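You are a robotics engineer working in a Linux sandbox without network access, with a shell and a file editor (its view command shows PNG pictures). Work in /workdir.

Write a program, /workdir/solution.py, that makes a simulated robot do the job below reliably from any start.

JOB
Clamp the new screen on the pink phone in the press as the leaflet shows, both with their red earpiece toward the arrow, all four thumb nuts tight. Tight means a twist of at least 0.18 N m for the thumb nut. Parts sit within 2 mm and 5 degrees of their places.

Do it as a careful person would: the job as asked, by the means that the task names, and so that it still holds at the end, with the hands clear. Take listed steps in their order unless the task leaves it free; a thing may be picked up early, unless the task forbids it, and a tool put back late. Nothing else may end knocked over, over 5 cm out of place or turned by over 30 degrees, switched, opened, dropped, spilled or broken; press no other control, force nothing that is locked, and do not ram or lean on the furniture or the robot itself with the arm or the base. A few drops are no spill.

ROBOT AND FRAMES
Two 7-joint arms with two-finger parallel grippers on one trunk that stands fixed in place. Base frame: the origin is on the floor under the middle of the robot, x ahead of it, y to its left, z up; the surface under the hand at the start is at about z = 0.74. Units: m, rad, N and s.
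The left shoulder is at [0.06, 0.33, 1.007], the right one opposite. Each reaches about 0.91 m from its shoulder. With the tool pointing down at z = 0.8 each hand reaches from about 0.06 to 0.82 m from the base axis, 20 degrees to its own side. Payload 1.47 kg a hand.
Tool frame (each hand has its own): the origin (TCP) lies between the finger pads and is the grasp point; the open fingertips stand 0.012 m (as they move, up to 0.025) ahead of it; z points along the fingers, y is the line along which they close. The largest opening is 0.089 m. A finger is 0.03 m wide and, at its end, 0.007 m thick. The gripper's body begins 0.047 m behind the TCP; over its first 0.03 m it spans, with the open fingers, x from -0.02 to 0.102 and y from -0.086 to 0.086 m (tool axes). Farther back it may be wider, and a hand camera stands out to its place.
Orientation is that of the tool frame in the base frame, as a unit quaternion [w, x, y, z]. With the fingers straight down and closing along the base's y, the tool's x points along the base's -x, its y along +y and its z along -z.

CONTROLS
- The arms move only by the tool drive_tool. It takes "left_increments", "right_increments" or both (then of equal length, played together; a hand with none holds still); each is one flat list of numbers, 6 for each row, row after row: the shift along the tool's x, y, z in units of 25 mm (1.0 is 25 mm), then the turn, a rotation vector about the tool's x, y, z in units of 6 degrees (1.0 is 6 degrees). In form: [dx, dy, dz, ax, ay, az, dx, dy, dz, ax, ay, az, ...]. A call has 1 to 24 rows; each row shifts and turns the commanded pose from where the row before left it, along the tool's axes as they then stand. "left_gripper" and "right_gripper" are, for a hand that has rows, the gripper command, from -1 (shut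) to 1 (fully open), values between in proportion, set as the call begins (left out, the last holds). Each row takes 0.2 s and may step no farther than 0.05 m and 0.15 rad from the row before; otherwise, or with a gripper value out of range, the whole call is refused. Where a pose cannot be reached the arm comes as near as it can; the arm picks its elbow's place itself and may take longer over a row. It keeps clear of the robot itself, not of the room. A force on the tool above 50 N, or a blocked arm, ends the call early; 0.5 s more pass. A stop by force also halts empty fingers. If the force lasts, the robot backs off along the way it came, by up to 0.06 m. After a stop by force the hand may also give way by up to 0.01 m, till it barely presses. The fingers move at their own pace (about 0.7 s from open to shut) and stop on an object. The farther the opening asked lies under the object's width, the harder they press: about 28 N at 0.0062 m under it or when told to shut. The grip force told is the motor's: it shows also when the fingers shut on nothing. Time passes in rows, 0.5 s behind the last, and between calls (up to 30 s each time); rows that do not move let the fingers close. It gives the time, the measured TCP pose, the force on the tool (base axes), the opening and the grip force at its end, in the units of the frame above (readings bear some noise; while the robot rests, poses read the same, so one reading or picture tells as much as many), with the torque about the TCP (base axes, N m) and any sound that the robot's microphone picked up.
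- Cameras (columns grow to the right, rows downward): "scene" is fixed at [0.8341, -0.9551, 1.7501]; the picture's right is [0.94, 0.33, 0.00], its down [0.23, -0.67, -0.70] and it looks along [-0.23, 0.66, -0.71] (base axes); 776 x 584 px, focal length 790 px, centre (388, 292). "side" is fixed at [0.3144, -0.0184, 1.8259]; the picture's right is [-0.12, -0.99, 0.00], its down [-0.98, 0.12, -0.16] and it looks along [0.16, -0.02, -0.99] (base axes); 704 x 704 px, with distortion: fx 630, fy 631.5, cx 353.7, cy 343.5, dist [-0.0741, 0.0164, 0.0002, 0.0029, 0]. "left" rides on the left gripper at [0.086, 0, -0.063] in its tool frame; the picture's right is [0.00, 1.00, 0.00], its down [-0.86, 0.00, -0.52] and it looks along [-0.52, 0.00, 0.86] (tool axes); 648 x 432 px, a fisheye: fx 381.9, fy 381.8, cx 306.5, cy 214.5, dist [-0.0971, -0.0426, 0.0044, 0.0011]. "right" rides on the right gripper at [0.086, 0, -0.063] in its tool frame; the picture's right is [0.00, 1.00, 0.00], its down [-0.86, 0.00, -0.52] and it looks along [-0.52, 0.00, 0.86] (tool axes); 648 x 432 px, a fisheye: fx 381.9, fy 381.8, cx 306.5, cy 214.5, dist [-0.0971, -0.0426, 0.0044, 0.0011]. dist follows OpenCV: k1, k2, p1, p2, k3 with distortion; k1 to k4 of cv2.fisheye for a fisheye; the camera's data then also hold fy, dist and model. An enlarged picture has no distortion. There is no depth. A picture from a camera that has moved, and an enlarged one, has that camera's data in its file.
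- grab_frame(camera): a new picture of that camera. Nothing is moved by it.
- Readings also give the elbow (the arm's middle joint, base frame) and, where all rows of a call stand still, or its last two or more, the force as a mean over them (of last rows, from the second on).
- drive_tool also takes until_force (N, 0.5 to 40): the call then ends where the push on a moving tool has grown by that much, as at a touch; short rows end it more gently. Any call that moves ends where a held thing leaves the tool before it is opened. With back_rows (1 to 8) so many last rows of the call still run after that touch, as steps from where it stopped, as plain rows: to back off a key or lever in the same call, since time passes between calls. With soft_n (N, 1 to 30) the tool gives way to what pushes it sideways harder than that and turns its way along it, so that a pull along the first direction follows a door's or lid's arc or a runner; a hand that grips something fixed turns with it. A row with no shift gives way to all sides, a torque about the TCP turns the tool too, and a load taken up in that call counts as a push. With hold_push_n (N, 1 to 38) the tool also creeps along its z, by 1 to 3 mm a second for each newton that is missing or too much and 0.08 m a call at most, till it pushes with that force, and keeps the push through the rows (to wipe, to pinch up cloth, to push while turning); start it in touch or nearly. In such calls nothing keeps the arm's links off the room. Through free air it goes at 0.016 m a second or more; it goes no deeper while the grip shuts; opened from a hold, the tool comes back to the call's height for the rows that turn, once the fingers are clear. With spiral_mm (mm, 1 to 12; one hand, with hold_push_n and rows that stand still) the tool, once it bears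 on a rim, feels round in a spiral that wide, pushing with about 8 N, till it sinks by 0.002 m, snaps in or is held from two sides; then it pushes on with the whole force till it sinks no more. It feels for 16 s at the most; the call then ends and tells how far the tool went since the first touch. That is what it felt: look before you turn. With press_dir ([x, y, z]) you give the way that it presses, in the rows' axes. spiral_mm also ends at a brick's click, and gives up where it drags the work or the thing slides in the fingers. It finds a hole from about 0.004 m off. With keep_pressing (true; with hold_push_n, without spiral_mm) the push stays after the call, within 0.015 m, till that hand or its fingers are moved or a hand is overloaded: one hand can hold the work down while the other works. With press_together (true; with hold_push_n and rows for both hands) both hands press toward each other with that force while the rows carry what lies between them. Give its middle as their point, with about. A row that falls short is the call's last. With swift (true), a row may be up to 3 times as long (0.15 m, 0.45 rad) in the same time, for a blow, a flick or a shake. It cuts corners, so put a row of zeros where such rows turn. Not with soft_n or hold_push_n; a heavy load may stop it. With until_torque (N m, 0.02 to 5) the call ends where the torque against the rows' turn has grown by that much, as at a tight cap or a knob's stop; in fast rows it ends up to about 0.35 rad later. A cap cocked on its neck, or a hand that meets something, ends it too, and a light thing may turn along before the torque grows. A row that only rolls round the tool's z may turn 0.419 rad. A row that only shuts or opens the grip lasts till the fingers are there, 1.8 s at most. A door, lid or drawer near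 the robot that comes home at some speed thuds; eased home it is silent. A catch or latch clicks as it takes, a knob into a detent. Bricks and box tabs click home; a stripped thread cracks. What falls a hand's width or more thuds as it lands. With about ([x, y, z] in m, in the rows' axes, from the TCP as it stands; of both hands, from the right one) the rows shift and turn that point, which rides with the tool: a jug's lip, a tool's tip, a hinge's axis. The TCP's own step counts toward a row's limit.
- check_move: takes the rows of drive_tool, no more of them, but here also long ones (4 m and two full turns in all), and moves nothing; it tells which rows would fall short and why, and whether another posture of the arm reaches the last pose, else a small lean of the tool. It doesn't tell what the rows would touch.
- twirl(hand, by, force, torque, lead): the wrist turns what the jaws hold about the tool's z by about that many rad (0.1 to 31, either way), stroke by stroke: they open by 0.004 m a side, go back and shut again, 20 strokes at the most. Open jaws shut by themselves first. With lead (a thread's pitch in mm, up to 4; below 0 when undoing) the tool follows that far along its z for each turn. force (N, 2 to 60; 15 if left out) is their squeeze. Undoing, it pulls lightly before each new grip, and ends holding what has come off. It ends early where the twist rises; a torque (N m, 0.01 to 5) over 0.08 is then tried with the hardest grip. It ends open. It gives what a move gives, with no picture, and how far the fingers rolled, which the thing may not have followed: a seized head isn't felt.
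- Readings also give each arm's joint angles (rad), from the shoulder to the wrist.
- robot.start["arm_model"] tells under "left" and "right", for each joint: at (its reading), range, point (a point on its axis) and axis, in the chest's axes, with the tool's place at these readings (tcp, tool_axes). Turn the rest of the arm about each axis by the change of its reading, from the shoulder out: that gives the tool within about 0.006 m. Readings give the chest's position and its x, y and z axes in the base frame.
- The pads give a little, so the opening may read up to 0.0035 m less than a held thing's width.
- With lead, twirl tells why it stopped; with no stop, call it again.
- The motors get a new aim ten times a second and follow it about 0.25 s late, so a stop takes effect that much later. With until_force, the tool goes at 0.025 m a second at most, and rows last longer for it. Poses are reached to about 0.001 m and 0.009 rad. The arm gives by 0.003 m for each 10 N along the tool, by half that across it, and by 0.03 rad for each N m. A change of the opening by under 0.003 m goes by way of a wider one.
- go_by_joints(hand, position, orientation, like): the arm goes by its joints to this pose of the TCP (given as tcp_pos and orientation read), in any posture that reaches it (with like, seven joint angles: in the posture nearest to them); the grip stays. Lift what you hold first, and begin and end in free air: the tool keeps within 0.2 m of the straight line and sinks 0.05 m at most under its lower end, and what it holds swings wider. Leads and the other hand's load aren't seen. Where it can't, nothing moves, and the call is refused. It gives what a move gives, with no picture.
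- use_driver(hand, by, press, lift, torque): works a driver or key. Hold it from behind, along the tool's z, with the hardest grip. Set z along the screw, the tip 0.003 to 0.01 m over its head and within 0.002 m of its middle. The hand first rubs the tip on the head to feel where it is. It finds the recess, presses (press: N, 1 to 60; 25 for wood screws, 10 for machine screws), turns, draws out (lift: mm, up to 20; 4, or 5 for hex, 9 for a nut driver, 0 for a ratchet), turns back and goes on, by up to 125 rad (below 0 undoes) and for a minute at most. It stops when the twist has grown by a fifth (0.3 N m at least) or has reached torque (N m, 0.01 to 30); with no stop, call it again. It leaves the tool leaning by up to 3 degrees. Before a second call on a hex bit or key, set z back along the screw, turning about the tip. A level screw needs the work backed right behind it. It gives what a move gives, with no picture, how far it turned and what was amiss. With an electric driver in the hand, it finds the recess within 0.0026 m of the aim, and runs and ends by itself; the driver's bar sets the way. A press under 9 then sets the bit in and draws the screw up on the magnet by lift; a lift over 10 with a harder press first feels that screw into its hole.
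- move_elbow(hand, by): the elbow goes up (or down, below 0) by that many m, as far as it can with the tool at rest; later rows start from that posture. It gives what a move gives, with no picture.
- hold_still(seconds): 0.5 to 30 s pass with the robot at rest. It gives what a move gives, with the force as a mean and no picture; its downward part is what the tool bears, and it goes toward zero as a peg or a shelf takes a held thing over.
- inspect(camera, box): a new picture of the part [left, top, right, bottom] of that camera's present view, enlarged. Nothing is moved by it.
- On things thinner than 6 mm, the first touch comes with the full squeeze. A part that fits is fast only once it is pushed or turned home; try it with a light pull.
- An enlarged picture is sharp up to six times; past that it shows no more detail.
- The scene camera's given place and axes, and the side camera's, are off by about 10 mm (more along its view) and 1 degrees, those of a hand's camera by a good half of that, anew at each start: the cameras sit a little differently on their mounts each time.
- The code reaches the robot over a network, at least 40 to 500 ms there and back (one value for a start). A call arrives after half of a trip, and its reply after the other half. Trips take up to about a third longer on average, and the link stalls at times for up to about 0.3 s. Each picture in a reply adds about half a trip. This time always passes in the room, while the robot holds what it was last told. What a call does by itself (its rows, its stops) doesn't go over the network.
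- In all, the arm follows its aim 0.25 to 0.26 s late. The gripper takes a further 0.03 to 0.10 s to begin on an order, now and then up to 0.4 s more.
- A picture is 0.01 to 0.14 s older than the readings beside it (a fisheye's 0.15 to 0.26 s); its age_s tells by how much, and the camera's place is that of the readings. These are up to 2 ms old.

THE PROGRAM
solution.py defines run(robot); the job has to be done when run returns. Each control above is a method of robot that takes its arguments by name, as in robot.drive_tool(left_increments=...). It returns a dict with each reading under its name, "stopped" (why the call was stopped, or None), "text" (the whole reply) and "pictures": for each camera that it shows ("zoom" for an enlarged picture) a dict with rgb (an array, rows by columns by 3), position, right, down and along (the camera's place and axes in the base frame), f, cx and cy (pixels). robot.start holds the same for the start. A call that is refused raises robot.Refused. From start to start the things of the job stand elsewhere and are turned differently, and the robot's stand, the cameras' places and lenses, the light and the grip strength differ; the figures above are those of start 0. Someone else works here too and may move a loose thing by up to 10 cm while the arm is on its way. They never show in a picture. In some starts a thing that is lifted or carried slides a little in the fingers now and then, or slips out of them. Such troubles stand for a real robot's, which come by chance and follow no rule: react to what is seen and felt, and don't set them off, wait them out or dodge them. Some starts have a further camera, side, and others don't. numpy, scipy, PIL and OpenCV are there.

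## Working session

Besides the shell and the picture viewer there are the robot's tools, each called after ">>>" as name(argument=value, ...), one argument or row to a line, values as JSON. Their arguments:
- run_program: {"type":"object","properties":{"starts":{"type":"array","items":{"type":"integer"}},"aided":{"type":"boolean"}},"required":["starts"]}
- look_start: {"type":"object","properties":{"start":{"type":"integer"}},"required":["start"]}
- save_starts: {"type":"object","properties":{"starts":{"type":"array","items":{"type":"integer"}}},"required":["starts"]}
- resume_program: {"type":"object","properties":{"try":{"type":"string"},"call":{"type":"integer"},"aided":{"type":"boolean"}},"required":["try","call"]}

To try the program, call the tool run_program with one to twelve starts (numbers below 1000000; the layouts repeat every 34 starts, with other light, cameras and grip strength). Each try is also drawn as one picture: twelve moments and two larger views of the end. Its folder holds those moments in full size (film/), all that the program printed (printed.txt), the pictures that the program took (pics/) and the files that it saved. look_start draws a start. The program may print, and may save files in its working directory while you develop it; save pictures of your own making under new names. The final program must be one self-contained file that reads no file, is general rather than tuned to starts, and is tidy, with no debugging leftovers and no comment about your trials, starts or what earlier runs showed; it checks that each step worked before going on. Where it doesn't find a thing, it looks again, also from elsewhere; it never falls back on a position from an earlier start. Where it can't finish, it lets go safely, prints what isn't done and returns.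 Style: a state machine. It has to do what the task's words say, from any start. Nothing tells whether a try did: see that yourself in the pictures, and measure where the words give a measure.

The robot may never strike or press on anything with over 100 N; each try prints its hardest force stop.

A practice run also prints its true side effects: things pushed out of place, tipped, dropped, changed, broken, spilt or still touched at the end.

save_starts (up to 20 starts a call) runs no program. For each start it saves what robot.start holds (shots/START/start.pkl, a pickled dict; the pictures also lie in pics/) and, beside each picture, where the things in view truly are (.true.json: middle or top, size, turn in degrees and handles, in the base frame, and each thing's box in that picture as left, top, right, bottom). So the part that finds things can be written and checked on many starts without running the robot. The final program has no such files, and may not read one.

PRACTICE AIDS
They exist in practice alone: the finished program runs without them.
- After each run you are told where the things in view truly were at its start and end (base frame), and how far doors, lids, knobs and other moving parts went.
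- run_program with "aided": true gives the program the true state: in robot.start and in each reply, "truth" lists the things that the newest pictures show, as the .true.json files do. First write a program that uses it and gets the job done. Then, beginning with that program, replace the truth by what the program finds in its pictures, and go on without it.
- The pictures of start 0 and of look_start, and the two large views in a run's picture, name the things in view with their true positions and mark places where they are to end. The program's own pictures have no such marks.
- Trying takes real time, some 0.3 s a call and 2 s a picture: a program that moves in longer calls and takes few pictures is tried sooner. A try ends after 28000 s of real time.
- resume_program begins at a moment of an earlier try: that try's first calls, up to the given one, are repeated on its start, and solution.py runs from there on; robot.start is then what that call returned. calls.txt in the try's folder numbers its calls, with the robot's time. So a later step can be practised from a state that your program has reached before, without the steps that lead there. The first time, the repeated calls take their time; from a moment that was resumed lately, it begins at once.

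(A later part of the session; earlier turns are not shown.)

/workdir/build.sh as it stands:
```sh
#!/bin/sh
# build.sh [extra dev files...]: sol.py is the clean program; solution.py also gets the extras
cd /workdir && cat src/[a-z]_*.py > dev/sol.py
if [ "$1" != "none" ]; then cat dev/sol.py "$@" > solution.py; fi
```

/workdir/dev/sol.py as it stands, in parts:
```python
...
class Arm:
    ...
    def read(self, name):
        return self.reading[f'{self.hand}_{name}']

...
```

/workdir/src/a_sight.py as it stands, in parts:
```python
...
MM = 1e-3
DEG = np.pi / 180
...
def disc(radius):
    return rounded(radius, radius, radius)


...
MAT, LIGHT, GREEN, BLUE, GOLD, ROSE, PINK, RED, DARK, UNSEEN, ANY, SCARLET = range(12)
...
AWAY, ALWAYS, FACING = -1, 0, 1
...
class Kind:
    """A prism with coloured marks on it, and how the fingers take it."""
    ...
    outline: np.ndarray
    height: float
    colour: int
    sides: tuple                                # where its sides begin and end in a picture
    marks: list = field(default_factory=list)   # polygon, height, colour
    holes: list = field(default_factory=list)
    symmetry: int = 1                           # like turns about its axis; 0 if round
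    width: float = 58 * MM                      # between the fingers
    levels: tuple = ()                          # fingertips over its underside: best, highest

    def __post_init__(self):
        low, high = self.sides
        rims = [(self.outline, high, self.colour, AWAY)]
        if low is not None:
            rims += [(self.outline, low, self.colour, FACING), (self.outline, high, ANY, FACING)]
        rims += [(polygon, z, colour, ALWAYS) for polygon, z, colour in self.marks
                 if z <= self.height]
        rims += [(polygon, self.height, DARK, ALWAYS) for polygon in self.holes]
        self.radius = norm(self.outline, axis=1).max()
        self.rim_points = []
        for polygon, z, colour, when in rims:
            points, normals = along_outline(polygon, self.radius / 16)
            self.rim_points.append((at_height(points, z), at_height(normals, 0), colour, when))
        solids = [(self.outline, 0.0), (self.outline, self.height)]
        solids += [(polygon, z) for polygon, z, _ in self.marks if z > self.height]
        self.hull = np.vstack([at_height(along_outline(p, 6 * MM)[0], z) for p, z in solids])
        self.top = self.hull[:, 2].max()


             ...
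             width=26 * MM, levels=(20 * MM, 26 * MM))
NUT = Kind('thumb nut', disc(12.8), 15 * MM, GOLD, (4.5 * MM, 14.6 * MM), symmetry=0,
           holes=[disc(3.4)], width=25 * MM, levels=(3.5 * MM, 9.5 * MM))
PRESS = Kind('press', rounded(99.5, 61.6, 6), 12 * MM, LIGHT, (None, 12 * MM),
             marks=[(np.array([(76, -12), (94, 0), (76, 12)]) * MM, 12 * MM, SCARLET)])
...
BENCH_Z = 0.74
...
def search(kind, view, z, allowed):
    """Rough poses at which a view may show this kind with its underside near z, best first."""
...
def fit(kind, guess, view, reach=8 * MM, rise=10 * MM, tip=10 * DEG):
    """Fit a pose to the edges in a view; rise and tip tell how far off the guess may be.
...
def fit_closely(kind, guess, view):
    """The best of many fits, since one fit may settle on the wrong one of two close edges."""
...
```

```bash
cd /workdir; cat src/e_job.py; cat dev/hooks.py
```

```text
# ---------------------------------------------------------------- the job

class State(Enum):
    SURVEY = auto()
    CALIBRATE = auto()
    NEXT_PART = auto()
    FIND = auto()
    APPROACH = auto()
    GRASP = auto()
    CARRY = auto()
    SET_ASIDE = auto()
    SEAT = auto()
    RUN_DOWN = auto()
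    CHECK = auto()
    TIGHTEN = auto()
    RECOVER = auto()
    GIVE_UP = auto()
    PARK = auto()
    END = auto()


TROUBLES_A_PART = 10
LOOSE_TWIST, TIGHT_TWIST = 0.06, 0.27       # N m
RUN_DOWN_ANGLE = 36.0                       # rad; leaves a nut just short of the plate
CONFIRMED = 0.4                             # the share of a thing's edges that a view must show


class Job:
    """The state machine: each state is a method that returns the next state."""

    def __init__(self, robot):
        self.robot = robot
        self.arms = [Arm(robot, hand) for hand in ('left', 'right')]
        self.bench = Bench()
        self.views = []         # the wide views so far
        self.vacated = []       # places seen to be empty, with the number of views by then
        self.failed = []        # arm and tool pose of each grasp that failed
        self.troubles = 0
        self.calibrated = False
        self.kind = None        # the part in work
        self.pose = None        # where it is believed to be
        self.tool = None        # the pose planned for the tool
        self.seat_pose = None   # where it is to go
        self.tight = set()

    def run(self):
        state = State.SURVEY
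        while state is not State.END:
            try:
                state = getattr(self, state.name.lower())()
            except (Trouble, self.robot.Refused) as trouble:
                print(f'{state.name}: {trouble}')
                self.troubles += 1
                if state is State.PARK:
                    state = State.END
                elif state is State.GIVE_UP:
                    state = State.PARK
                else:
                    state = State.RECOVER if self.troubles < TROUBLES_A_PART else State.GIVE_UP

    # ------------------------------------------------------------ helpers

    def obstacles(self, without=None):
        return Obstacles(self.bench.heights(without))

    def remember(self, view):
        self.views.append(view)
        self.bench.take_in(view)
        return view

    def home(self, arm):
        return joined(arm.shoulder + (0.3, arm.side * 0.08, 0.0), np.zeros(3), arm.side * np.pi)

    def move(self, arm, goal):
        arm.follow(route(arm, goal, self.obstacles()))
        if arm.read('elbow')[2] < arm.shoulder[2] - 0.03:
            arm.reading = self.robot.move_elbow(hand=arm.hand, by=0.15)
        arm.settle(goal, 4 * MM)

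    def travel(self, arm, goal):
        """Bring an arm to a pose, after the other one has made room."""
        for other in self.arms:
            if other is not arm and distance(other.tool, self.home(other)) > 0.03:
                self.move(other, self.home(other))
        self.arm = arm
        self.move(arm, goal)

    def nuts(self):
        return [pose for kind, pose in self.bench.fitted if kind is NUT]

    def stud_tips(self):
        return [self.bench.press @ frame((*place, STUD_TOP)) for place in STUDS]

    def plate_top(self):
        return self.bench.z + PRESS.height + sum(kind.height for kind in STACK)

    def seats(self):
        """The poses in which the part in work may go into the press."""
        if self.kind is NUT:
            free = [tip for tip in self.stud_tips()
                    if all(distance(tip, nut) > 0.03 for nut in self.nuts())]
            return [tip @ yawed(yaw * DEG) for tip in free for yaw in range(0, 360, 30)]
        level = PRESS.height + sum(kind.height for kind, _ in self.bench.fitted)
        return [self.bench.press @ frame((0, 0, level), (0, 0, k * np.pi))
                for k in range(self.kind.symmetry)]

    def spot(self, view, near=None):
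        """Where a view shows the part in work; with several in it, the nearest to a pose."""
        kind, allowed = self.kind, self.bench.in_sight(view)
        for nut in self.nuts():
            allowed &= ~self.bench.covered_by(NUT, nut, view)
        age = next(k for k, other in enumerate(self.views) if other is view)
        z = self.bench.z + (BOARD_HEIGHT / 2 if kind in (NUT, PLATE) else 10 * MM)
        found = []
        for score, rough in search(kind, view, z, allowed):
            pose, share = fit(kind, rough, view, 10 * MM, 5 * MM, 5 * DEG)
            stale = any(distance(place, pose) < 0.03 for place, count in self.vacated if age < count)
            if share > 0.3 and score + share > 1.2 and not stale:
                found.append((distance(pose, near) if near is not None else -score - share, pose))
        return min(found, key=lambda item: item[0])[1] if found else None

    def measure(self, guess, view):
        """Fit the part in work closely, trying other tilts if it does not lie as guessed."""
        kind = self.kind
        pose, share = fit(kind, guess, view, 6 * MM)
        if kind is NUT and share < 0.85:
            middle = guess @ frame((0, 0, NUT.height / 2))
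            for tilt, yaw in [(0, 0), *product((30, 60, 90), range(0, 360, 45))]:
                start = (frame(middle[:3, 3], (0, 0, yaw * DEG)) @ frame(turn=(0, tilt * DEG, 0))
                         @ frame((0, 0, -NUT.height / 2)))
                pose, share = max((pose, share), fit(kind, start, view, 6 * MM, tip=20 * DEG),
                                  key=lambda result: result[1])
        if share < CONFIRMED:
            raise Trouble(f'the {kind.name} is not where it was expected')
        return pose

    def measure_hold(self):
        """See how the part sits in the fingers."""
        arm = self.arm
        view = arm.look_closely(self.kind, arm.tool @ arm.hold, 14 * MM)
        self.pose = self.measure(view.tool @ arm.hold, view)
        arm.hold = inv(view.tool) @ self.pose

    def lower(self, pose, force, beyond=2 * MM):
        """Lower what is held toward a pose until it touches; returns how far it is still above."""
        arm = self.arm
        gap = (arm.tool @ arm.hold)[2, 3] - pose[2, 3]
        arm.follow([raised(arm.tool, -gap - beyond)], step=2 * MM, until_force=force)
        return (arm.tool @ arm.hold)[2, 3] - pose[2, 3]

    def let_go(self):
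        """Open the fingers a little and draw back along them."""
        arm = self.arm
        arm.open_to(self.kind.width + 1.5 * FINGER_ROOM)
        arm.follow([arm.drawn_in(backed(arm.tool, back)) for back in (0.02, 0.06)], step=0.02)

    def twirl(self, angle, twist):
        """Turn a nut until the twist is reached or the angle is used up; returns which it was."""
        arm = self.arm
        for _ in range(12):
            arm.reading = self.robot.twirl(hand=arm.hand, by=float(np.clip(angle, 0.5, 31)),
                                           force=15, torque=twist, lead=PITCH / MM)
            if 'twist' in (arm.reading['stopped'] or ''):
                return True
            angle -= abs(arm.reading['fingers rolled'])
            if angle < 0.5 or arm.reading['stopped']:
                break
        return False

    # ------------------------------------------------------------ states

    def survey(self):
        """Find the press and the leaflet roughly."""
        for arm in self.arms:
            self.remember(arm.look())
        everywhere = np.ones(GRID.shape[:2], bool)
        found = [fit(PRESS, rough, view, 10 * MM, 4 * MM, 2 * DEG) for view in self.views[-2:]
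                 for _, rough in search(PRESS, view, BENCH_Z, everywhere)[:3]]
        pose, share = max(found, key=lambda result: result[1], default=(None, 0))
        self.bench.find_leaflet()
        if share < 0.6 or self.bench.leaflet is None:
            raise Trouble('the press or the leaflet is not in sight')
        self.bench.press = frame((*pose[:2, 3], BENCH_Z), (0, 0, np.arctan2(pose[1, 0], pose[0, 0])))
        return State.CALIBRATE

    def calibrate(self):
        """Look at the press from several sides with each hand, and adjust cameras and press."""
        bench, close, wide = self.bench, [], self.views
        for arm in self.arms[::-1]:
            for tool in viewpoints(arm, bench.press[:3, 3], self.obstacles(), 5):
                self.travel(arm, tool)
                close.append(arm.look_closely(PRESS, bench.press, 20 * MM))
                wide.append(arm.look())
        for _ in range(2):
            bench.press, error = calibrate(close, bench.press)
        if error > 0.3 * MM:
            raise Trouble('the views of the press do not agree')
        bench.z, bench.detail[:] = bench.press[2, 3], 0
        for view in wide:
            bench.take_in(view, ageing=1.0)
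        bench.find_leaflet()
        self.calibrated = True
        return State.NEXT_PART

    def next_part(self):
        parts = STACK + [NUT] * len(STUDS)
        self.troubles, self.failed, self.pose = 0, [], None
        if len(self.bench.fitted) == len(parts):
            return State.TIGHTEN
        self.kind = parts[len(self.bench.fitted)]
        return State.FIND

    def find(self):
        """Seek the part in the views so far, newest first, then in new ones all over the bench."""
        for view in self.views[::-1]:
            pose = self.spot(view, self.pose)
            if pose is not None:
                self.pose = pose
                return State.APPROACH
        for arm, (x, y) in product(self.arms, [(0.45, -0.25), (0.5, 0.0), (0.3, -0.1)]):
            place = arm.shoulder + (x, arm.side * y, 0.02)
            self.travel(arm, joined(place, np.zeros(3), arm.side * 60 * DEG))
            pose = self.spot(self.remember(arm.look()), self.pose)
            if pose is not None:
                self.pose = pose
                return State.APPROACH
        raise Trouble(f'the {self.kind.name} is nowhere in sight')

    def approach(self):
        """Hover over the part and measure it there, until the planned grasp lies right ahead."""
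        kind, view = self.kind, None
        for _ in range(5):
            without = self.bench.covered_by(kind, self.pose, view)
            arm, self.tool = plan_grasp(self.arms, kind, self.pose, self.seats(),
                                        self.obstacles(without), self.failed)
            hover = arm.drawn_in(backed(self.tool, HOVER))
            if (view and arm is self.arm and distance(arm.tool, hover) < 0.02
                    and norm(turn_of(inv(arm.tool) @ hover)) < 20 * DEG):
                return State.GRASP
            self.travel(arm, hover)
            view = self.remember(arm.look())
            pose = self.spot(view, self.pose)
            if pose is None or distance(pose, self.pose) > 0.03:
                self.vacated.append((self.pose, len(self.views) - 1))
                if pose is None:
                    raise Trouble(f'the {kind.name} is no longer there')
                self.pose, view = pose, None
            else:
                self.pose = self.measure(pose, arm.look_closely(kind, pose, 12 * MM))
        raise Trouble(f'no steady view of the {kind.name}')

    def grasp(self):
        arm, kind = self.arm, self.kind
        self.failed.append((arm, self.tool))
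        arm.open_to(kind.width + 2 * FINGER_ROOM)
        arm.settle(backed(self.tool, 0.025), 0.8 * MM, until_force=5)
        touched = arm.settle(self.tool, 0.5 * MM, step=3 * MM, until_force=4)
        if touched:
            # Leave room for the fingertips, which swing forward as they close.
            swing = fingertip(kind.width) - fingertip(arm.opening)
            arm.follow([backed(arm.tool, swing + 0.7 * MM)])
        tips = apply(inv(self.pose) @ arm.tool, np.array([0, 0, fingertip(kind.width)]))
        if touched and tips[2] > kind.levels[1] + MM:
            raise Trouble(f'the fingers met something beside the {kind.name}')
        arm.open_to(0)
        if abs(arm.opening - kind.width) > 4 * MM:
            raise Trouble(f'the fingers did not close on the {kind.name}')
        arm.load, arm.hold = kind, inv(arm.tool) @ self.pose
        self.failed.pop()
        self.vacated.append((self.pose, len(self.views)))
        arm.follow([arm.drawn_in(raised(arm.tool, 0.025))], step=8 * MM)
        return State.CARRY

    def carry(self):
        """Decide by the hold whether the part can go straight to the press."""
        self.measure_hold()
        plan = plan_seating(self.arm, self.kind, self.arm.hold, self.seats(), self.obstacles())
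        if plan is None:
            return State.SET_ASIDE
        self.seat_pose, self.tool = plan
        return State.SEAT

    def set_aside(self):
        """Put the part down flat where either hand can take it from straight above."""
        arm = self.arm
        pose = plan_setting_aside(arm, self.arms, self.bench, self.obstacles())
        self.travel(arm, raised(pose, 0.025) @ inv(arm.hold))
        self.measure_hold()
        arm.settle(raised(pose, 0.015) @ inv(arm.hold), 2 * MM, until_force=5)
        self.lower(pose, 4, 5 * MM)
        self.let_go()
        self.pose = pose
        self.vacated = [(place, count) for place, count in self.vacated
                        if distance(place, pose) > 0.03]
        return State.APPROACH

    def seat(self):
        """Line the part up just over the pins or studs, and lower it home."""
        arm, kind, seat = self.arm, self.kind, self.seat_pose
        entry = self.bench.z + (STUD_TOP if kind in (PLATE, NUT) else PIN_TOP) - seat[2, 3]
        self.travel(arm, raised(seat, entry + 0.012) @ inv(arm.hold))
        self.measure_hold()
        if plan_seating(arm, kind, arm.hold, [seat], self.obstacles()) is None:
            return State.CARRY
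        arm.settle(raised(seat, entry + 2.5 * MM) @ inv(arm.hold), 0.3 * MM, until_force=4)
        gap = self.lower(seat, 4 if kind is NUT else 6)
        downward = (-arm.tool[2, :3]).tolist()
        if gap > 1.5 * MM and kind is not NUT:
            arm.follow([arm.tool], hold_push_n=7, spiral_mm=3, press_dir=downward)
            gap = self.lower(seat, 6, 0)
        if gap > 2.5 * MM:
            raise Trouble(f'the {kind.name} does not go down')
        if kind is NUT:
            return State.RUN_DOWN
        self.let_go()
        return State.CHECK

    def run_down(self):
        """Start the nut on its thread and turn it down, short of the plate."""
        arm = self.arm
        arm.follow([arm.tool], hold_push_n=5)
        arm.load = None
        self.twirl(RUN_DOWN_ANGLE, LOOSE_TWIST)
        self.let_go()
        return State.CHECK

    def check(self):
        """Look whether the part sits in its place."""
        kind, seat = self.kind, self.seat_pose
        if kind is NUT:
            seat = raised(seat, self.plate_top() + 2 * MM - seat[2, 3])
        self.pose = self.measure(seat, self.arm.look_closely(kind, seat, 12 * MM))
        miss = inv(seat) @ self.pose
        askew = tilt_of(miss) if kind is NUT else norm(turn_of(miss))
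        if norm(miss[:2, 3]) > 1.6 * MM or abs(miss[2, 3]) > 3 * MM or askew > 4 * DEG:
            raise Trouble(f'the {kind.name} does not sit right')
        self.bench.fitted.append((kind, self.pose if kind is NUT else seat))
        print(f'the {kind.name} is in place')
        return State.NEXT_PART

    def tighten(self):
        """Go round the nuts crosswise: snug, tight, and again until none turns any more."""
        for twist in (LOOSE_TWIST, TIGHT_TWIST, TIGHT_TWIST):
            for number, tip in enumerate(self.stud_tips()):
                place = (*tip[:2, 3], self.plate_top() + 5 * MM + fingertip(NUT.width))
                upright = joined(place, np.zeros(3), 0)
                arm = min(self.arms, key=lambda arm: (
                    arm.stretch(upright) > REACH - 0.01, arm is not self.arm))
                arm = arm if arm.stretch(upright) < REACH - 0.01 else min(
                    self.arms, key=lambda arm: arm.stretch(upright))
                tool = joined(place, np.zeros(3), arm.bearing(upright) + np.pi)
                self.travel(arm, arm.drawn_in(raised(tool, 0.03)))
                arm.open_to(NUT.width + 2 * FINGER_ROOM)
                if arm.settle(tool, 0.5 * MM, step=5 * MM, until_force=5):
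                    raise Trouble('the fingers met something beside a nut')
                if not self.twirl(25, twist):
                    raise Trouble('a nut does not come tight')
                arm.follow([arm.drawn_in(backed(arm.tool, 0.025))], step=0.015)
                if twist == TIGHT_TWIST:
                    self.tight.add(number)
        return State.PARK

    def recover(self):
        """Get the hand clear, and take the work up again from what is now known."""
        arm = self.arm
        if not self.calibrated:
            for arm in self.arms:
                arm.follow([arm.drawn_in(frame((-0.03, -arm.side * 0.02, 0.03)) @ arm.tool)])
            return State.SURVEY
        if arm.load:
            arm.follow([arm.drawn_in(raised(arm.tool, 0.02))], step=0.01)
            return State.CARRY
        arm.open_to(max(arm.opening, self.kind.width + 1.5 * FINGER_ROOM))
        if arm.tool[2, 3] < self.bench.z + 0.15:
            arm.follow([arm.drawn_in(backed(arm.tool, back)) for back in (0.02, 0.08)], step=0.02)
        if len(self.nuts()) == len(STUDS):
            return State.TIGHTEN
        self.remember(arm.look())
        return State.FIND

    def give_up(self):
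        """Put down what is held."""
        if self.arm.load:
            self.set_aside()
        return State.PARK

    def park(self):
        missing = [kind.name for kind in STACK[len(self.bench.fitted):]]
        missing += [f'{len(STUDS) - len(self.tight)} tight nuts'] * (len(self.tight) < len(STUDS))
        print('not done: ' + ', '.join(missing) if missing else 'the screen is clamped')
        if self.bench.press is not None:
            self.travel(self.arm, self.home(self.arm))
        return State.END


def run(robot):
    Job(robot).run()


# ================================================================ development hooks
import pickle as _pk, time as _time, os as _os
np.set_printoptions(suppress=True, precision=2, linewidth=220)
_T0 = _time.time(); _JOB = [None]; _N = [0]; _STATE = ['']
def _yaw(T): return np.degrees(np.arctan2(T[1, 0], T[0, 0]))
def _show(T): return f'{T[:3,3]*1000} y{_yaw(T):.1f} t{np.degrees(tilt_of(T)):.1f}'
def _wrap_state(name):
    f = getattr(Job, name)
    def g(self):
        _JOB[0] = self; _STATE[0] = name
        print(f'[{_time.time()-_T0:.0f}s/{max(a.reading["clock"] for a in self.arms):.0f}s] {name.upper()}', self.kind.name if self.kind else '', self.arm.hand, flush=True)
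        r = f(self)
        if name == 'calibrate':
            print('   press', _show(self.bench.press), 'leaflet', _show(self.bench.leaflet), [((a.camera.mount[:3,3]-a.camera.stated[:3,3])*1000, turn_of(a.camera.mount@inv(a.camera.stated))*1000) for a in self.arms])
        if name in ('approach',): print('   grasp', self.arm.hand, _show(self.tool), 'in part', _show(inv(self.pose)@self.tool), f'stretch {self.arm.stretch(self.tool):.3f}')
        if name in ('find',): print('   found', _show(self.pose))
        if name in ('grasp','seat','run_down'): print('   tool', _show(self.arm.tool), 'w', self.arm.opening, 'j', self.arm.read('joint angles'))
        if name == 'check': print('   miss', _show(inv(self.seat_pose)@self.pose))
        return r
    setattr(Job, name, g)
for _s in State:
    if _s is not State.END: _wrap_state(_s.name.lower())
_view_of = Arm.view_of
def _logged_view(self, picture):
    v = _view_of(self, picture); v.number = _N[0]; _N[0] += 1; j = _JOB[0]
    pic = {k: picture[k] for k in picture if k != 'rgb'}
    with open('views.pkl', 'ab') as f:
        _pk.dump(dict(n=v.number, state=_STATE[0], kind=j.kind.name if j and j.kind else None, hand=self.hand, pic=pic, png=cv2.imencode('.png', picture['rgb'])[1], place=self.read('tcp_pos'), opening=self.opening, camera=dict(self.camera.__dict__), press=j.bench.press if j else None, leaflet=j.bench.leaflet if j else None, pose=j.pose if j else None, hold=self.hold if self.load else None, truth=_TRUTH[0]), f)
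    return v
Arm.view_of = _logged_view
_TRUTH = [None]
_measure = Job.measure
def _logged_measure(self, guess, view, *a, **k):
    pose = _measure(self, guess, view, *a, **k); t = ''
    if _TRUTH[0]:
        mid = apply(pose, np.array([0, 0, self.kind.top / 2]))
        c = [x for x in _TRUTH[0] if self.kind.name in x['name']]
        if c:
            x = min(c, key=lambda x: norm(mid - x['centre'])); t = f"err {(mid-x['centre'])*1000} truth y{x['yaw']} t{x['tilt']}"
    print(f'   measure #{view.number}', _show(pose), f'share {fit(self.kind,pose,view,1*MM)[1]:.2f}', t, ('hold ' + _show(inv(view.tool)@pose)) if self.arm.load else '')
    return pose
Job.measure = _logged_measure
_settle = Arm.settle
def _logged_settle(self, goal, within=0.4*MM, **o):
    n = _CALLS[0]; r = _settle(self, goal, within, **o); m = inv(self.tool) @ goal
    if within < 2*MM or _CALLS[0]-n > 2: print(f'   settle {_CALLS[0]-n} calls', m[:3,3]*1000, turn_of(m)*1000, 'TOUCH' if r else '')
    return r
Arm.settle = _logged_settle
_lower = Job.lower
def _logged_lower(self, *a, **k):
    g = _lower(self, *a, **k); print(f'   lower gap {g*1000:.1f}', _show(self.arm.tool@self.arm.hold), 'F', self.arm.read('wrist_force')); return g
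Job.lower = _logged_lower
_CALLS = [0]
class _Spy:
    def __init__(s, robot): s._r = robot; s.start = robot.start; s.Refused = robot.Refused
    def __getattr__(s, name):
        f = getattr(s._r, name)
        def g(**k):
            _CALLS[0] += 1; r = f(**k)
            if name in ('inspect', 'grab_frame'): _TRUTH[0] = r.get('truth')
            extra = [l for l in r['text'].split('\n') if l and not l.startswith(('left_', 'right_', 'chest', 'clock', 'left joint', 'right joint', 'truth'))] if name in ('drive_tool','twirl','move_elbow','hold_still') else []
            if name in ('twirl','move_elbow') or (extra and name != 'hold_still') or r.get('stopped'):
                h = k.get('hand') or ('left' if 'left_increments' in k else 'right')
                print(f'      call {_CALLS[0]} {name}', {a: b for a, b in k.items() if 'increments' not in a}, [e[:220] for e in extra], r.get(h + '_tcp_pos'), 'F', r.get(h + '_wrist_force'), 'T', r.get(h + '_ft_torque'), 'w', r.get(h + '_opening'))
            return r
        return g
def run(robot):
    Job(_Spy(robot)).run()
    print(f'real {_time.time()-_T0:.0f}s calls {_CALLS[0]}')
```

```bash
cd /workdir; python3 - <<'E'
import re
p='src/a_sight.py'; s=open(p).read()
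s=s.replace("""    levels: tuple = ()                          # fingertips over its underside: best, highest
""","""    levels: tuple = ()                          # fingertips over its underside: best, highest
    bevelled: bool = False                      # the near edge of its top does not show
""")
s=s.replace("""        if low is not None:
            rims += [(self.outline, low, self.colour, FACING), (self.outline, high, ANY, FACING)]
""","""        if self.bevelled:
            rims += [(self.outline, low, ANY, FACING)]
        elif low is not None:
            rims += [(self.outline, low, self.colour, FACING), (self.outline, high, ANY, FACING)]
""")
s=s.replace("""NUT = Kind('thumb nut', disc(12.8), 15 * MM, GOLD, (4.5 * MM, 14.6 * MM), symmetry=0,
           holes=[disc(3.4)], width=25 * MM, levels=(3.5 * MM, 9.5 * MM))""","""NUT = Kind('thumb nut', disc(12.87), 15 * MM, GOLD, (4.5 * MM, 14.6 * MM), symmetry=0,
           holes=[disc(3.4)], width=25 * MM, levels=(3.5 * MM, 9.5 * MM), bevelled=True)""")
open(p,'w').write(s)
p='src/e_job.py'; s=open(p).read()
s=s.replace("""        found = [fit(PRESS, rough, view, 10 * MM, 4 * MM, 2 * DEG) for view in self.views[-2:]
                 for _, rough in search(PRESS, view, BENCH_Z, everywhere)[:3]]
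        pose, share = max(found, key=lambda result: result[1], default=(None, 0))
""","""        found = [(score, *fit(PRESS, rough, view, 10 * MM, 4 * MM, 2 * DEG))
                 for view in self.views[-2:]
                 for score, rough in search(PRESS, view, BENCH_Z, everywhere)[:3]]
        score, pose, share = max(found, key=lambda f: 2 * f[0] + f[2], default=(0, None, 0))
""")
s=s.replace("if share < 0.6 or self.bench.leaflet is None:","if score < 0.85 or share < 0.5 or self.bench.leaflet is None:")
s=s.replace("pose, share = fit(kind, guess, view, 6 * MM)\n        if kind is NUT and share < 0.85:","pose, share = fit_closely(kind, guess, view)\n        if kind is NUT and share < 0.75:")
s=s.replace("""                pose, share = max((pose, share), fit(kind, start, view, 6 * MM, tip=20 * DEG),
                                  key=lambda result: result[1])
""","""                pose, share = max((pose, share), fit(kind, start, view, 6 * MM, tip=20 * DEG),
                                  key=share_of)
            pose, share = max((pose, share), fit_closely(kind, pose, view), key=share_of)
""")
open(p,'w').write(s)
E
./build.sh none; cat dev/t_leaf.py; cat dev/off.py
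```

```text
from off import *
import sol as S
ims=[]
allowed=np.ones(S.GRID.shape[:2],bool)
for s in map(int,sys.argv[1:]):
    V=start_views(S,s); B=S.Bench(); t=time.time()
    for v in V.values(): B.take_in(v)
    sc=B.find_leaflet(); t1=time.time()-t
    best=[]
    for v in V.values():
        for c,p in S.search(S.PRESS,v,0.74,allowed)[:2]:
            q,sh=S.fit(S.PRESS,p,v,10e-3,4e-3,0.03); best.append((c+sh,c,sh,q))
    best.sort(key=lambda b:-b[0]); B.press=best[0][3]
    st=S.apply(B.press,S.at_height(S.STUDS,0.05))
    print(s,f'leaf {sc:.2f}',B.leaflet[:2,3]*1000,f'{yaw(B.leaflet):.0f} {t1:.1f}s press',[f'{b[1]:.2f}/{b[2]:.2f}' for b in best],B.press[:3,3]*1000,f'{yaw(B.press):.0f}','L',np.hypot(*(st[:,:2]-[.06,.33]).T),'R',np.hypot(*(st[:,:2]-[.06,-.33]).T))
    im=PAL[B.labels].copy()
    for pts in (B.leaflet_corners()[[0,1,4,3]],S.apply(B.press,S.at_height(S.PRESS.outline,0))):
        cv2.polylines(im,[((pts[:,:2]-S.GRID_ORIGIN)/S.CELL).astype(np.int32)],True,(0,0,255),1)
    ims.append(np.ascontiguousarray(im.transpose(1,0,2)[::-1,::-1]))
mont.mont(ims,'/workdir/v/a.png',4,480)
import sys,pickle,json,glob,time
sys.path.insert(0,'/workdir'); sys.path.insert(0,'/workdir/src')
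import numpy as np,cv2,mont
np.set_printoptions(suppress=True,precision=2,linewidth=220)
def tool_of(r,h):
    from scipy.spatial.transform import Rotation
    q=r[h+'_orientation']; T=np.eye(4); T[:3,:3]=Rotation.from_quat([q[1],q[2],q[3],q[0]]).as_matrix(); T[:3,3]=r[h+'_tcp_pos']; return T
def start_views(S,s):
    st=pickle.load(open(f'/workdir/shots/{s}/start.pkl','rb')); V={}
    for h in ('left','right'):
        T=tool_of(st,h); c=S.Camera(st['pictures'][h],T); V[h]=S.View(st['pictures'][h],c,T[:3,3],st[h+'_opening'])
    return V
def truth(s):
    th={}
    for f in glob.glob(f'/workdir/shots/{s}/pics/*.true.json'):
        for t in json.load(open(f))['things']: th[(t['name'],tuple(t['centre']))]=t
    return list(th.values())
def draw(S,im,kind,pose,view,col=(0,0,255),k=1):
    eye=view.pose[:3,3]
    for local,n,c,when in kind.rim_points:
        P=S.apply(pose,local); o=n@pose[:3,:3].T; keep=when*((eye-P)*o).sum(1)>=0
        for q in view.project(P)[keep]: cv2.circle(im,(int((q[0]+.5)*k*16-8),int((q[1]+.5)*k*16-8)),14,col,-1,cv2.LINE_AA,4)
PAL=np.array([[120,160,110],[220,220,220],[0,140,0],[255,60,0],[0,200,255],[200,180,255],[140,0,255],[0,0,255],[30,30,30],[128,0,128]],np.uint8)
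def yaw(T): return np.degrees(np.arctan2(T[1,0],T[0,0]))
```

```bash
cd /workdir/dev; sed -i 's/best.append((c+sh,c,sh,q))/best.append((2*c+sh,c,sh,q))/' t_leaf.py; python3 t_leaf.py $(seq 0 16) | cut -c1-230
```

```text
0 leaf 0.94 [760.  42.] -2 3.4s press ['0.98/0.92', '0.98/0.90', '0.74/0.26', '0.72/0.00'] [578.57  42.22 736.53] 89 L [0.53 0.66 0.61 0.58] R [0.64 0.65 0.7  0.57]
1 leaf 0.99 [754.  72.] -2 3.7s press ['0.99/0.96', '0.99/0.93', '0.70/0.33', '0.74/0.24'] [577.2   43.42 746.54] 90 L [0.53 0.66 0.61 0.58] R [0.64 0.65 0.7  0.57]
2 leaf 0.95 [830. 102.] 2 4.6s press ['0.98/0.96', '0.96/0.86', '0.71/0.25', '0.71/0.17'] [629.46 102.81 735.99] 90 L [0.55 0.67 0.64 0.6 ] R [0.71 0.72 0.78 0.65]
3 leaf 1.00 [814.  60.] 2 4.1s press ['0.99/0.94', '0.98/0.91', '0.74/0.33', '0.69/0.13'] [631.06  -2.66 742.35] 90 L [0.6  0.73 0.68 0.65] R [0.65 0.67 0.72 0.59]
4 leaf 1.00 [764.  98.] 0 3.5s press ['0.99/0.95', '0.96/0.87', '0.71/0.30', '0.72/0.16'] [579.36  98.39 740.19] 90 L [0.51 0.63 0.59 0.55] R [0.67 0.68 0.74 0.61]
5 leaf 0.92 [746. 206.] -4 4.2s press ['0.99/0.93', '0.97/0.85', '0.71/0.26', '0.69/0.00'] [579.74 140.52 743.53] 89 L [0.5  0.61 0.58 0.53] R [0.71 0.7  0.77 0.63]
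6 leaf 0.99 [864. 102.] -2 4.6s press ['0.93/0.93', '0.89/0.56', '0.75/0.34', '0.75/0.24'] [673.86 135.48 740.85] 88 L [0.59 0.7  0.67 0.62] R [0.77 0.77 0.84 0.7 ]
7 leaf 0.89 [836. 156.] 0 4.5s press ['0.97/0.96', '0.96/0.88', '0.68/0.34', '0.73/0.00'] [685.11 143.98 745.73] 89 L [0.6  0.71 0.68 0.63] R [0.78 0.79 0.85 0.72]
8 leaf 0.98 [760.  36.] -2 4.5s press ['0.99/0.93', '0.98/0.83', '0.71/0.25', '0.69/0.21'] [576.57  42.83 736.8 ] 89 L [0.53 0.66 0.61 0.58] R [0.64 0.64 0.7  0.57]
9 leaf 0.98 [796. 150.] 2 4.4s press ['0.99/0.96', '0.98/0.92', '0.70/0.31', '0.70/0.24'] [617.   144.19 754.02] 89 L [0.53 0.65 0.62 0.56] R [0.74 0.73 0.8  0.66]
10 leaf 0.95 [766. 222.] -2 4.8s press ['0.99/0.95', '0.98/0.91', '0.69/0.26', '0.70/0.24'] [579.73 137.61 747.78] 90 L [0.5  0.61 0.58 0.53] R [0.71 0.7  0.77 0.63]
11 leaf 0.99 [816.  92.] 0 4.2s press ['0.99/0.98', '0.98/0.89', '0.77/0.26', '0.70/0.00'] [624.82  91.3  746.44] 90 L [0.55 0.67 0.64 0.6 ] R [0.7  0.71 0.77 0.64]
12 leaf 0.98 [732. 224.] 0 5.2s press ['0.98/0.95', '0.98/0.90', '0.70/0.13'] [634.46  98.18 732.53] 90 L [0.56 0.68 0.64 0.6 ] R [0.71 0.72 0.78 0.65]
13 leaf 0.99 [806.  82.] 2 4.0s press ['0.97/0.93', '0.95/0.85', '0.71/0.23', '0.69/0.16'] [626.61 100.87 735.29] 89 L [0.55 0.67 0.64 0.59] R [0.71 0.72 0.78 0.65]
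14 leaf 0.98 [822.  80.] 2 3.7s press ['0.98/0.99', '0.96/0.86', '0.70/0.21', '0.72/0.00'] [630.1  150.22 734.06] 90 L [0.54 0.66 0.63 0.58] R [0.75 0.75 0.81 0.68]
15 leaf 0.95 [774.  38.] 0 7.1s press ['0.99/0.91', '0.95/0.97', '0.75/0.27', '0.69/0.16'] [582.32  44.27 742.13] 90 L [0.53 0.66 0.61 0.58] R [0.64 0.65 0.71 0.58]
16 leaf 1.00 [838. 130.] 2 4.5s press ['0.96/0.93', '0.96/0.91', '0.76/0.24', '0.69/0.33'] [679.52 100.7  735.54] 90 L [0.6  0.72 0.69 0.64] R [0.75 0.76 0.82 0.69]
```

```bash
cd /workdir; ./build.sh dev/hooks.py; python3 -c "import solution"
```

```text
(no output)
```

>>> run_program(
  starts=[0,1,4],
  aided=true,
)

```text
start 0: the program ran to its end; ended at 1514 s after 573 calls; force stops 0; side effects: none; picture: runs/011_start0/film.png
truly, at the start (base frame, m): green silicone pad middle [0.545, 0.295, 0.755], turned -82.0 degrees; open pink phone middle [0.636, 0.311, 0.757], turned -76.0 degrees; new screen middle [0.455, 0.28, 0.754], turned -82.0 degrees; yellow foam pad middle [0.515, -0.185, 0.757], turned -88.0 degrees; pressure plate middle [0.639, -0.378, 0.761], turned -162.0 degrees; thumb nut middle [0.373, -0.244, 0.747], turned 63.0 degrees; thumb nut middle [0.424, 0.089, 0.747], turned 87.0 degrees; thumb nut middle [0.848, -0.223, 0.747], turned -32.0 degrees; thumb nut middle [0.441, 0.036, 0.747], turned -156.0 degrees; long parts board middle [0.545, 0.295, 0.746], turned -80.0 degrees; square parts board middle [0.6, -0.225, 0.746], turned -90.0 degrees; headphone jack middle [0.502, 0.678, 0.756], turned -91.0 degrees; earpiece middle [0.564, 0.678, 0.756], turned -91.0 degrees; fingerprint reader middle [0.626, 0.678, 0.755], turned -92.0 degrees; selfie camera middle [0.688, 0.678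, 0.756], turned -91.0 degrees
truly, at the end (base frame, m): green silicone pad middle [0.58, 0.045, 0.754], turned -90.0 degrees; open pink phone middle [0.58, 0.045, 0.761], turned -90.0 degrees; new screen middle [0.58, 0.045, 0.766], turned -90.0 degrees; yellow foam pad middle [0.579, 0.045, 0.772], turned -90.0 degrees; pressure plate middle [0.579, 0.045, 0.793], turned -90.0 degrees; thumb nut middle [0.536, 0.097, 0.791], turned 121.0 degrees; thumb nut middle [0.624, -0.007, 0.791], turned 137.0 degrees; thumb nut middle [0.536, -0.007, 0.791], turned -68.0 degrees; thumb nut middle [0.624, 0.097, 0.791], turned -144.0 degrees; long parts board middle [0.545, 0.295, 0.746], turned -80.0 degrees; headphone jack middle [0.502, 0.678, 0.756], turned -91.0 degrees; square parts board middle [0.6, -0.225, 0.746], turned -90.0 degrees; earpiece middle [0.564, 0.678, 0.756], turned -91.0 degrees
ist at the wrist rose to the torque asked for'] [0.5355, 0.097, 0.8122] F [-0.1, -0.3, 0.7] T [-0.02, 0.01, 0.0] w 0.0389
   settle 3 calls [ 0.25  0.25 -0.47] [1.6  5.78 0.54] 
      call 513 twirl {'hand': 'left', 'by': 25.0, 'force': 15, 'torque': 0.27, 'lead': 1.0} ['fingers rolled: 0.192', 'strokes: 2', 'stopped: the twist at the wrist rose to the torque asked for'] [0.624, -0.0069, 0.8109] F [-0.3, 0.4, -0.4] T [0.02, 0.0, -0.02] w 0.0374
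   settle 3 calls [-0.2   0.02 -0.06] [-5.11  5.09  1.78] 
      call 520 twirl {'hand': 'left', 'by': 25.0, 'force': 15, 'torque': 0.27, 'lead': 1.0} ['fingers rolled: 0.977', 'strokes: 2', 'stopped: the twist at the wrist rose to the torque asked for'] [0.624, 0.0969, 0.8121] F [0.0, -0.6, -0.4] T [0.02, 0.01, 0.01] w 0.0391
   settle 8 calls [-0.12 -0.14  0.64] [-0.69  4.42  2.85] 
      call 532 twirl {'hand': 'left', 'by': 25.0, 'force': 15, 'torque': 0.27, 'lead': 1.0} ['fingers rolled: 0.96', 'strokes: 2', 'stopped: the twist at the wrist rose to the torque asked for'] [0.5363, -0.0076, 0.8127] F [0.2, -0.1, 0.1] T [0.02, -0.02, 0.0] w 0.0391
   settle 6 calls [-0.04  0.14 -0.16] [0.45 1.95 4.25] 
      call 542 twirl {'hand': 'left', 'by': 25.0, 'force': 15, 'torque': 0.27, 'lead': 1.0} ['fingers rolled: 0.035', 'strokes: 2', 'stopped: the twist at the wrist rose to the torque asked for'] [0.536, 0.0969, 0.8116] F [0.6, -0.1, -0.2] T [0.05, 0.04, -0.01] w 0.0375
   settle 10 calls [ 0.37 -0.52 -0.26] [-0.    0.   -3.85] 
      call 556 twirl {'hand': 'left', 'by': 25.0, 'force': 15, 'torque': 0.27, 'lead': 1.0} ['fingers rolled: 0.785', 'strokes: 2', 'stopped: the twist at the wrist rose to the torque asked for'] [0.6235, -0.0069, 0.8118] F [0.3, 0.1, 0.2] T [0.0, -0.01, -0.01] w 0.0392
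   settle 3 calls [-0.48  0.14  0.03] [-3.92  0.78  1.78] 
      call 563 twirl {'hand': 'left', 'by': 25.0, 'force': 15, 'torque': 0.27, 'lead': 1.0} ['fingers rolled: 0.035', 'strokes: 2', 'stopped: the twist at the wrist rose to the torque asked for'] [0.6241, 0.0969, 0.8118] F [0.6, -0.6, -0.2] T [0.02, 0.03, 0.01] w 0.037
   settle 4 calls [-0.23  0.05 -0.46] [3.73 5.11 2.85] 
      call 571 twirl {'hand': 'left', 'by': 25.0, 'force': 15, 'torque': 0.27, 'lead': 1.0} ['fingers rolled: 0.035', 'strokes: 2', 'stopped: the twist at the wrist rose to the torque asked for'] [0.5365, -0.0075, 0.8116] F [0.0, -0.6, -0.6] T [-0.03, 0.0, -0.02] w 0.0376
[1075s/1510s] PARK thumb nut left
the screen is clamped
real 1077s calls 573

start 1: the program ran to its end; ended at 538 s after 386 calls; force stops 0; side effects: none; picture: runs/011_start1/film.png
truly, at the start (base frame, m): green silicone pad middle [0.532, 0.27, 0.755], turned -91.0 degrees; open pink phone middle [0.624, 0.271, 0.757], turned -85.0 degrees; new screen middle [0.44, 0.269, 0.754], turned -91.0 degrees; yellow foam pad middle [0.515, -0.185, 0.757], turned -88.0 degrees; pressure plate middle [0.77, -0.262, 0.761], turned 21.0 degrees; thumb nut middle [0.501, 0.078, 0.747], turned 136.0 degrees; thumb nut middle [0.717, -0.093, 0.75], turned 61.0 degrees; thumb nut middle [0.552, -0.389, 0.747], turned 164.0 degrees; thumb nut middle [0.395, -0.053, 0.747], turned -86.0 degrees; long parts board middle [0.532, 0.27, 0.746], turned -89.0 degrees; square parts board middle [0.6, -0.225, 0.746], turned -90.0 degrees
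truly, at the end (base frame, m): green silicone pad middle [0.58, 0.045, 0.754], turned -90.0 degrees; open pink phone middle [0.58, 0.045, 0.761], turned -90.0 degrees; new screen middle [0.58, 0.045, 0.766], turned -90.0 degrees; yellow foam pad middle [0.58, 0.045, 0.772], turned -90.0 degrees; pressure plate middle [0.58, 0.045, 0.793], turned 90.0 degrees; thumb nut middle [0.501, 0.078, 0.747], turned 136.0 degrees; thumb nut middle [0.624, -0.007, 0.797], turned 163.0 degrees; thumb nut middle [0.552, -0.389, 0.747], turned 164.0 degrees; thumb nut middle [0.395, -0.053, 0.747], turned -86.0 degrees; long parts board middle [0.532, 0.27, 0.746], turned -89.0 degrees; square parts board middle [0.6, -0.225, 0.746], turned -90.0 degrees; earpiece middle [0.564, 0.678, 0.756], turned -91.0 degrees
 left
   measure #63 [ 408.93 -118.21  764.66] y9.0 t0.5 share 0.85 err [-0.02 -0.17  0.16] truth y140.0 t0 hold [-0.14  0.42 29.44] y-65.9 t0.6
[369s/492s] SEAT thumb nut left
   measure #64 [624.7   -7.05 802.33] y29.2 t1.5 share 0.87 err [-0.17 -0.2  -0.17] truth y161.0 t0 hold [ 0.07  0.35 29.07] y-65.4 t1.2
   settle 3 calls [-0.09  0.28 -0.04] [-0.05  1.09 -0.42] 
      call 363 drive_tool {'until_force': 4} ["stopped in row 3 (left hand): the force on the tool changed by as much as was asked; the commanded pose now lies on the row's line, as far along as the tool got"] [0.6234, -0.0069, 0.8189] F [-0.1, 0.0, 0.2] T [0.01, -0.03, -0.28] w 0.0243
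   lower gap 0.1 [623.97  -7.46 789.84] y29.4 t0.3 F [-0.1, 0.0, 0.2]
   tool [623.4  -6.9 818.9] y-36.0 t1.5 w 0.0243 j [0.52, 0.777, 0.028, 1.353, -0.031, 0.99, -0.07]
[377s/502s] RUN_DOWN thumb nut left
      call 365 twirl {'hand': 'left', 'by': 31.0, 'force': 15, 'torque': 0.06, 'lead': 1.0} ['fingers rolled: 0.017', 'strokes: 2', 'stopped: the twist at the wrist rose to the torque asked for'] [0.6234, -0.0069, 0.8189] F [-0.7, 0.3, -0.6] T [0.01, -0.01, -0.04] w 0.0373
   tool [621.   -7.5 879.7] y-36.8 t1.5 w 0.0357 j [0.517, 0.702, 0.038, 1.3, -0.035, 1.115, -0.082]
[385s/517s] CHECK thumb nut left
   measure #65 [623.95  -7.56 789.98] y26.4 t0.7 share 0.92 err [ 0.01 -0.63  0.48] truth y163.0 t0 
CHECK: the thumb nut does not sit right
[387s/518s] RECOVER thumb nut left
[390s/522s] FIND thumb nut left
   found [613.14   3.17 754.33] y-1.0 t0.6
[391s/522s] APPROACH thumb nut left
APPROACH: the thumb nut lies where no grasp fits
[391s/522s] RECOVER thumb nut left
[393s/525s] FIND thumb nut left
   found [613.09   3.17 754.05] y-1.0 t0.3
[393s/525s] APPROACH thumb nut left
APPROACH: the thumb nut lies where no grasp fits
[393s/525s] RECOVER thumb nut left
[395s/527s] FIND thumb nut left
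   found [613.14   3.16 754.24] y-0.8 t0.5
[396s/527s] APPROACH thumb nut left
APPROACH: the thumb nut lies where no grasp fits
[396s/527s] RECOVER thumb nut left
[398s/530s] FIND thumb nut left
   found [613.12   3.12 754.28] y-0.7 t0.5
[398s/530s] APPROACH thumb nut left
APPROACH: the thumb nut lies where no grasp fits
[398s/530s] RECOVER thumb nut left
[400s/533s] FIND thumb nut left
   found [613.13   3.15 754.26] y-0.9 t0.5
[400s/533s] APPROACH thumb nut left
APPROACH: the thumb nut lies where no grasp fits
[401s/533s] GIVE_UP thumb nut left
[401s/533s] PARK thumb nut left
not done: 4 tight nuts
real 403s calls 386

start 4: the program ran to its end; ended at 801 s after 325 calls; force stops 0; side effects: none; picture: runs/011_start4/film.png
truly, at the start (base frame, m): green silicone pad middle [0.599, 0.353, 0.755], turned -74.0 degrees; open pink phone middle [0.687, 0.381, 0.757], turned -68.0 degrees; new screen middle [0.511, 0.326, 0.754], turned -74.0 degrees; yellow foam pad middle [0.535, -0.13, 0.757], turned -88.0 degrees; pressure plate middle [0.672, -0.13, 0.77], turned -87.0 degrees; thumb nut middle [0.735, -0.248, 0.753], turned 170.0 degrees; thumb nut middle [0.47, -0.372, 0.747], turned 153.0 degrees; thumb nut middle [0.876, -0.148, 0.747], turned 89.0 degrees; thumb nut middle [0.763, -0.341, 0.747], turned 156.0 degrees; long parts board middle [0.599, 0.353, 0.746], turned -72.0 degrees; square parts board middle [0.62, -0.17, 0.746], turned -90.0 degrees; leaflet middle [0.869, 0.095, 0.873], turned -90.0 degrees
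truly, at the end (base frame, m): green silicone pad middle [0.58, 0.095, 0.754], turned -90.0 degrees; open pink phone middle [0.58, 0.095, 0.761], turned -89.0 degrees; new screen middle [0.58, 0.095, 0.766], turned -91.0 degrees; yellow foam pad middle [0.58, 0.095, 0.772], turned -91.0 degrees; pressure plate middle [0.58, 0.096, 0.793], turned -90.0 degrees; thumb nut middle [0.536, 0.147, 0.791], turned -8.0 degrees; thumb nut middle [0.47, -0.372, 0.747], turned 153.0 degrees; thumb nut middle [0.876, -0.148, 0.747], turned 89.0 degrees; thumb nut middle [0.624, 0.043, 0.791], turned -68.0 degrees; long parts board middle [0.599, 0.353, 0.746], turned -72.0 degrees; headphone jack middle [0.502, 0.728, 0.756], turned -91.0 degrees; square parts board middle [0.62, -0.17, 0.746], turned -90.0 degrees
rokes: 2'] [0.6238, 0.0419, 0.8132] F [-0.3, 0.1, -0.2] T [-0.02, 0.0, 0.0] w 0.0367
   tool [624.1  40.3 873.2] y-106.4 t1.0 w 0.0358 j [0.74, 0.829, -0.278, 1.124, 0.234, 1.206, 2.325]
[566s/760s] CHECK thumb nut right
   measure #59 [624.2   43.21 784.21] y36.4 t2.9 share 0.88 err [ 0.11 -0.15  0.71] truth y-68.0 t0 
the thumb nut is in place
   miss [ 0.24  0.06 -5.76] y6.3 t2.9
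[568s/761s] NEXT_PART thumb nut right
[568s/761s] FIND thumb nut right
   found [ 875.32 -147.87  740.  ] y5.1 t0.8
[568s/761s] APPROACH thumb nut right
APPROACH: the thumb nut lies where no grasp fits
[569s/761s] RECOVER thumb nut right
[572s/767s] FIND thumb nut right
   found [ 875.32 -147.87  740.  ] y5.1 t0.8
[572s/767s] APPROACH thumb nut right
APPROACH: the thumb nut lies where no grasp fits
[573s/767s] RECOVER thumb nut right
[575s/770s] FIND thumb nut right
   found [ 875.32 -147.87  740.  ] y5.1 t0.8
[575s/770s] APPROACH thumb nut right
APPROACH: the thumb nut lies where no grasp fits
[576s/770s] RECOVER thumb nut right
[578s/773s] FIND thumb nut right
   found [ 875.32 -147.87  740.  ] y5.1 t0.8
[579s/773s] APPROACH thumb nut right
APPROACH: the thumb nut lies where no grasp fits
[579s/773s] RECOVER thumb nut right
[581s/776s] FIND thumb nut right
   found [ 875.32 -147.87  740.  ] y5.1 t0.8
[582s/776s] APPROACH thumb nut right
APPROACH: the thumb nut lies where no grasp fits
[582s/776s] RECOVER thumb nut right
[585s/780s] FIND thumb nut right
   found [ 875.32 -147.87  740.  ] y5.1 t0.8
[585s/780s] APPROACH thumb nut right
APPROACH: the thumb nut lies where no grasp fits
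[586s/780s] RECOVER thumb nut right
[588s/784s] FIND thumb nut right
   found [ 875.32 -147.87  740.  ] y5.1 t0.8
[589s/784s] APPROACH thumb nut right
APPROACH: the thumb nut lies where no grasp fits
[589s/784s] RECOVER thumb nut right
[592s/787s] FIND thumb nut right
   found [ 875.32 -147.87  740.  ] y5.1 t0.8
[593s/787s] APPROACH thumb nut right
APPROACH: the thumb nut lies where no grasp fits
[593s/787s] RECOVER thumb nut right
[596s/791s] FIND thumb nut right
   found [ 875.32 -147.87  740.  ] y5.1 t0.8
[597s/791s] APPROACH thumb nut right
APPROACH: the thumb nut lies where no grasp fits
[597s/791s] RECOVER thumb nut right
[600s/795s] FIND thumb nut right
   found [ 875.32 -147.87  740.  ] y5.1 t0.8
[601s/795s] APPROACH thumb nut right
APPROACH: the thumb nut lies where no grasp fits
[601s/795s] GIVE_UP thumb nut right
[601s/795s] PARK thumb nut right
not done: 4 tight nuts
real 603s calls 325
```

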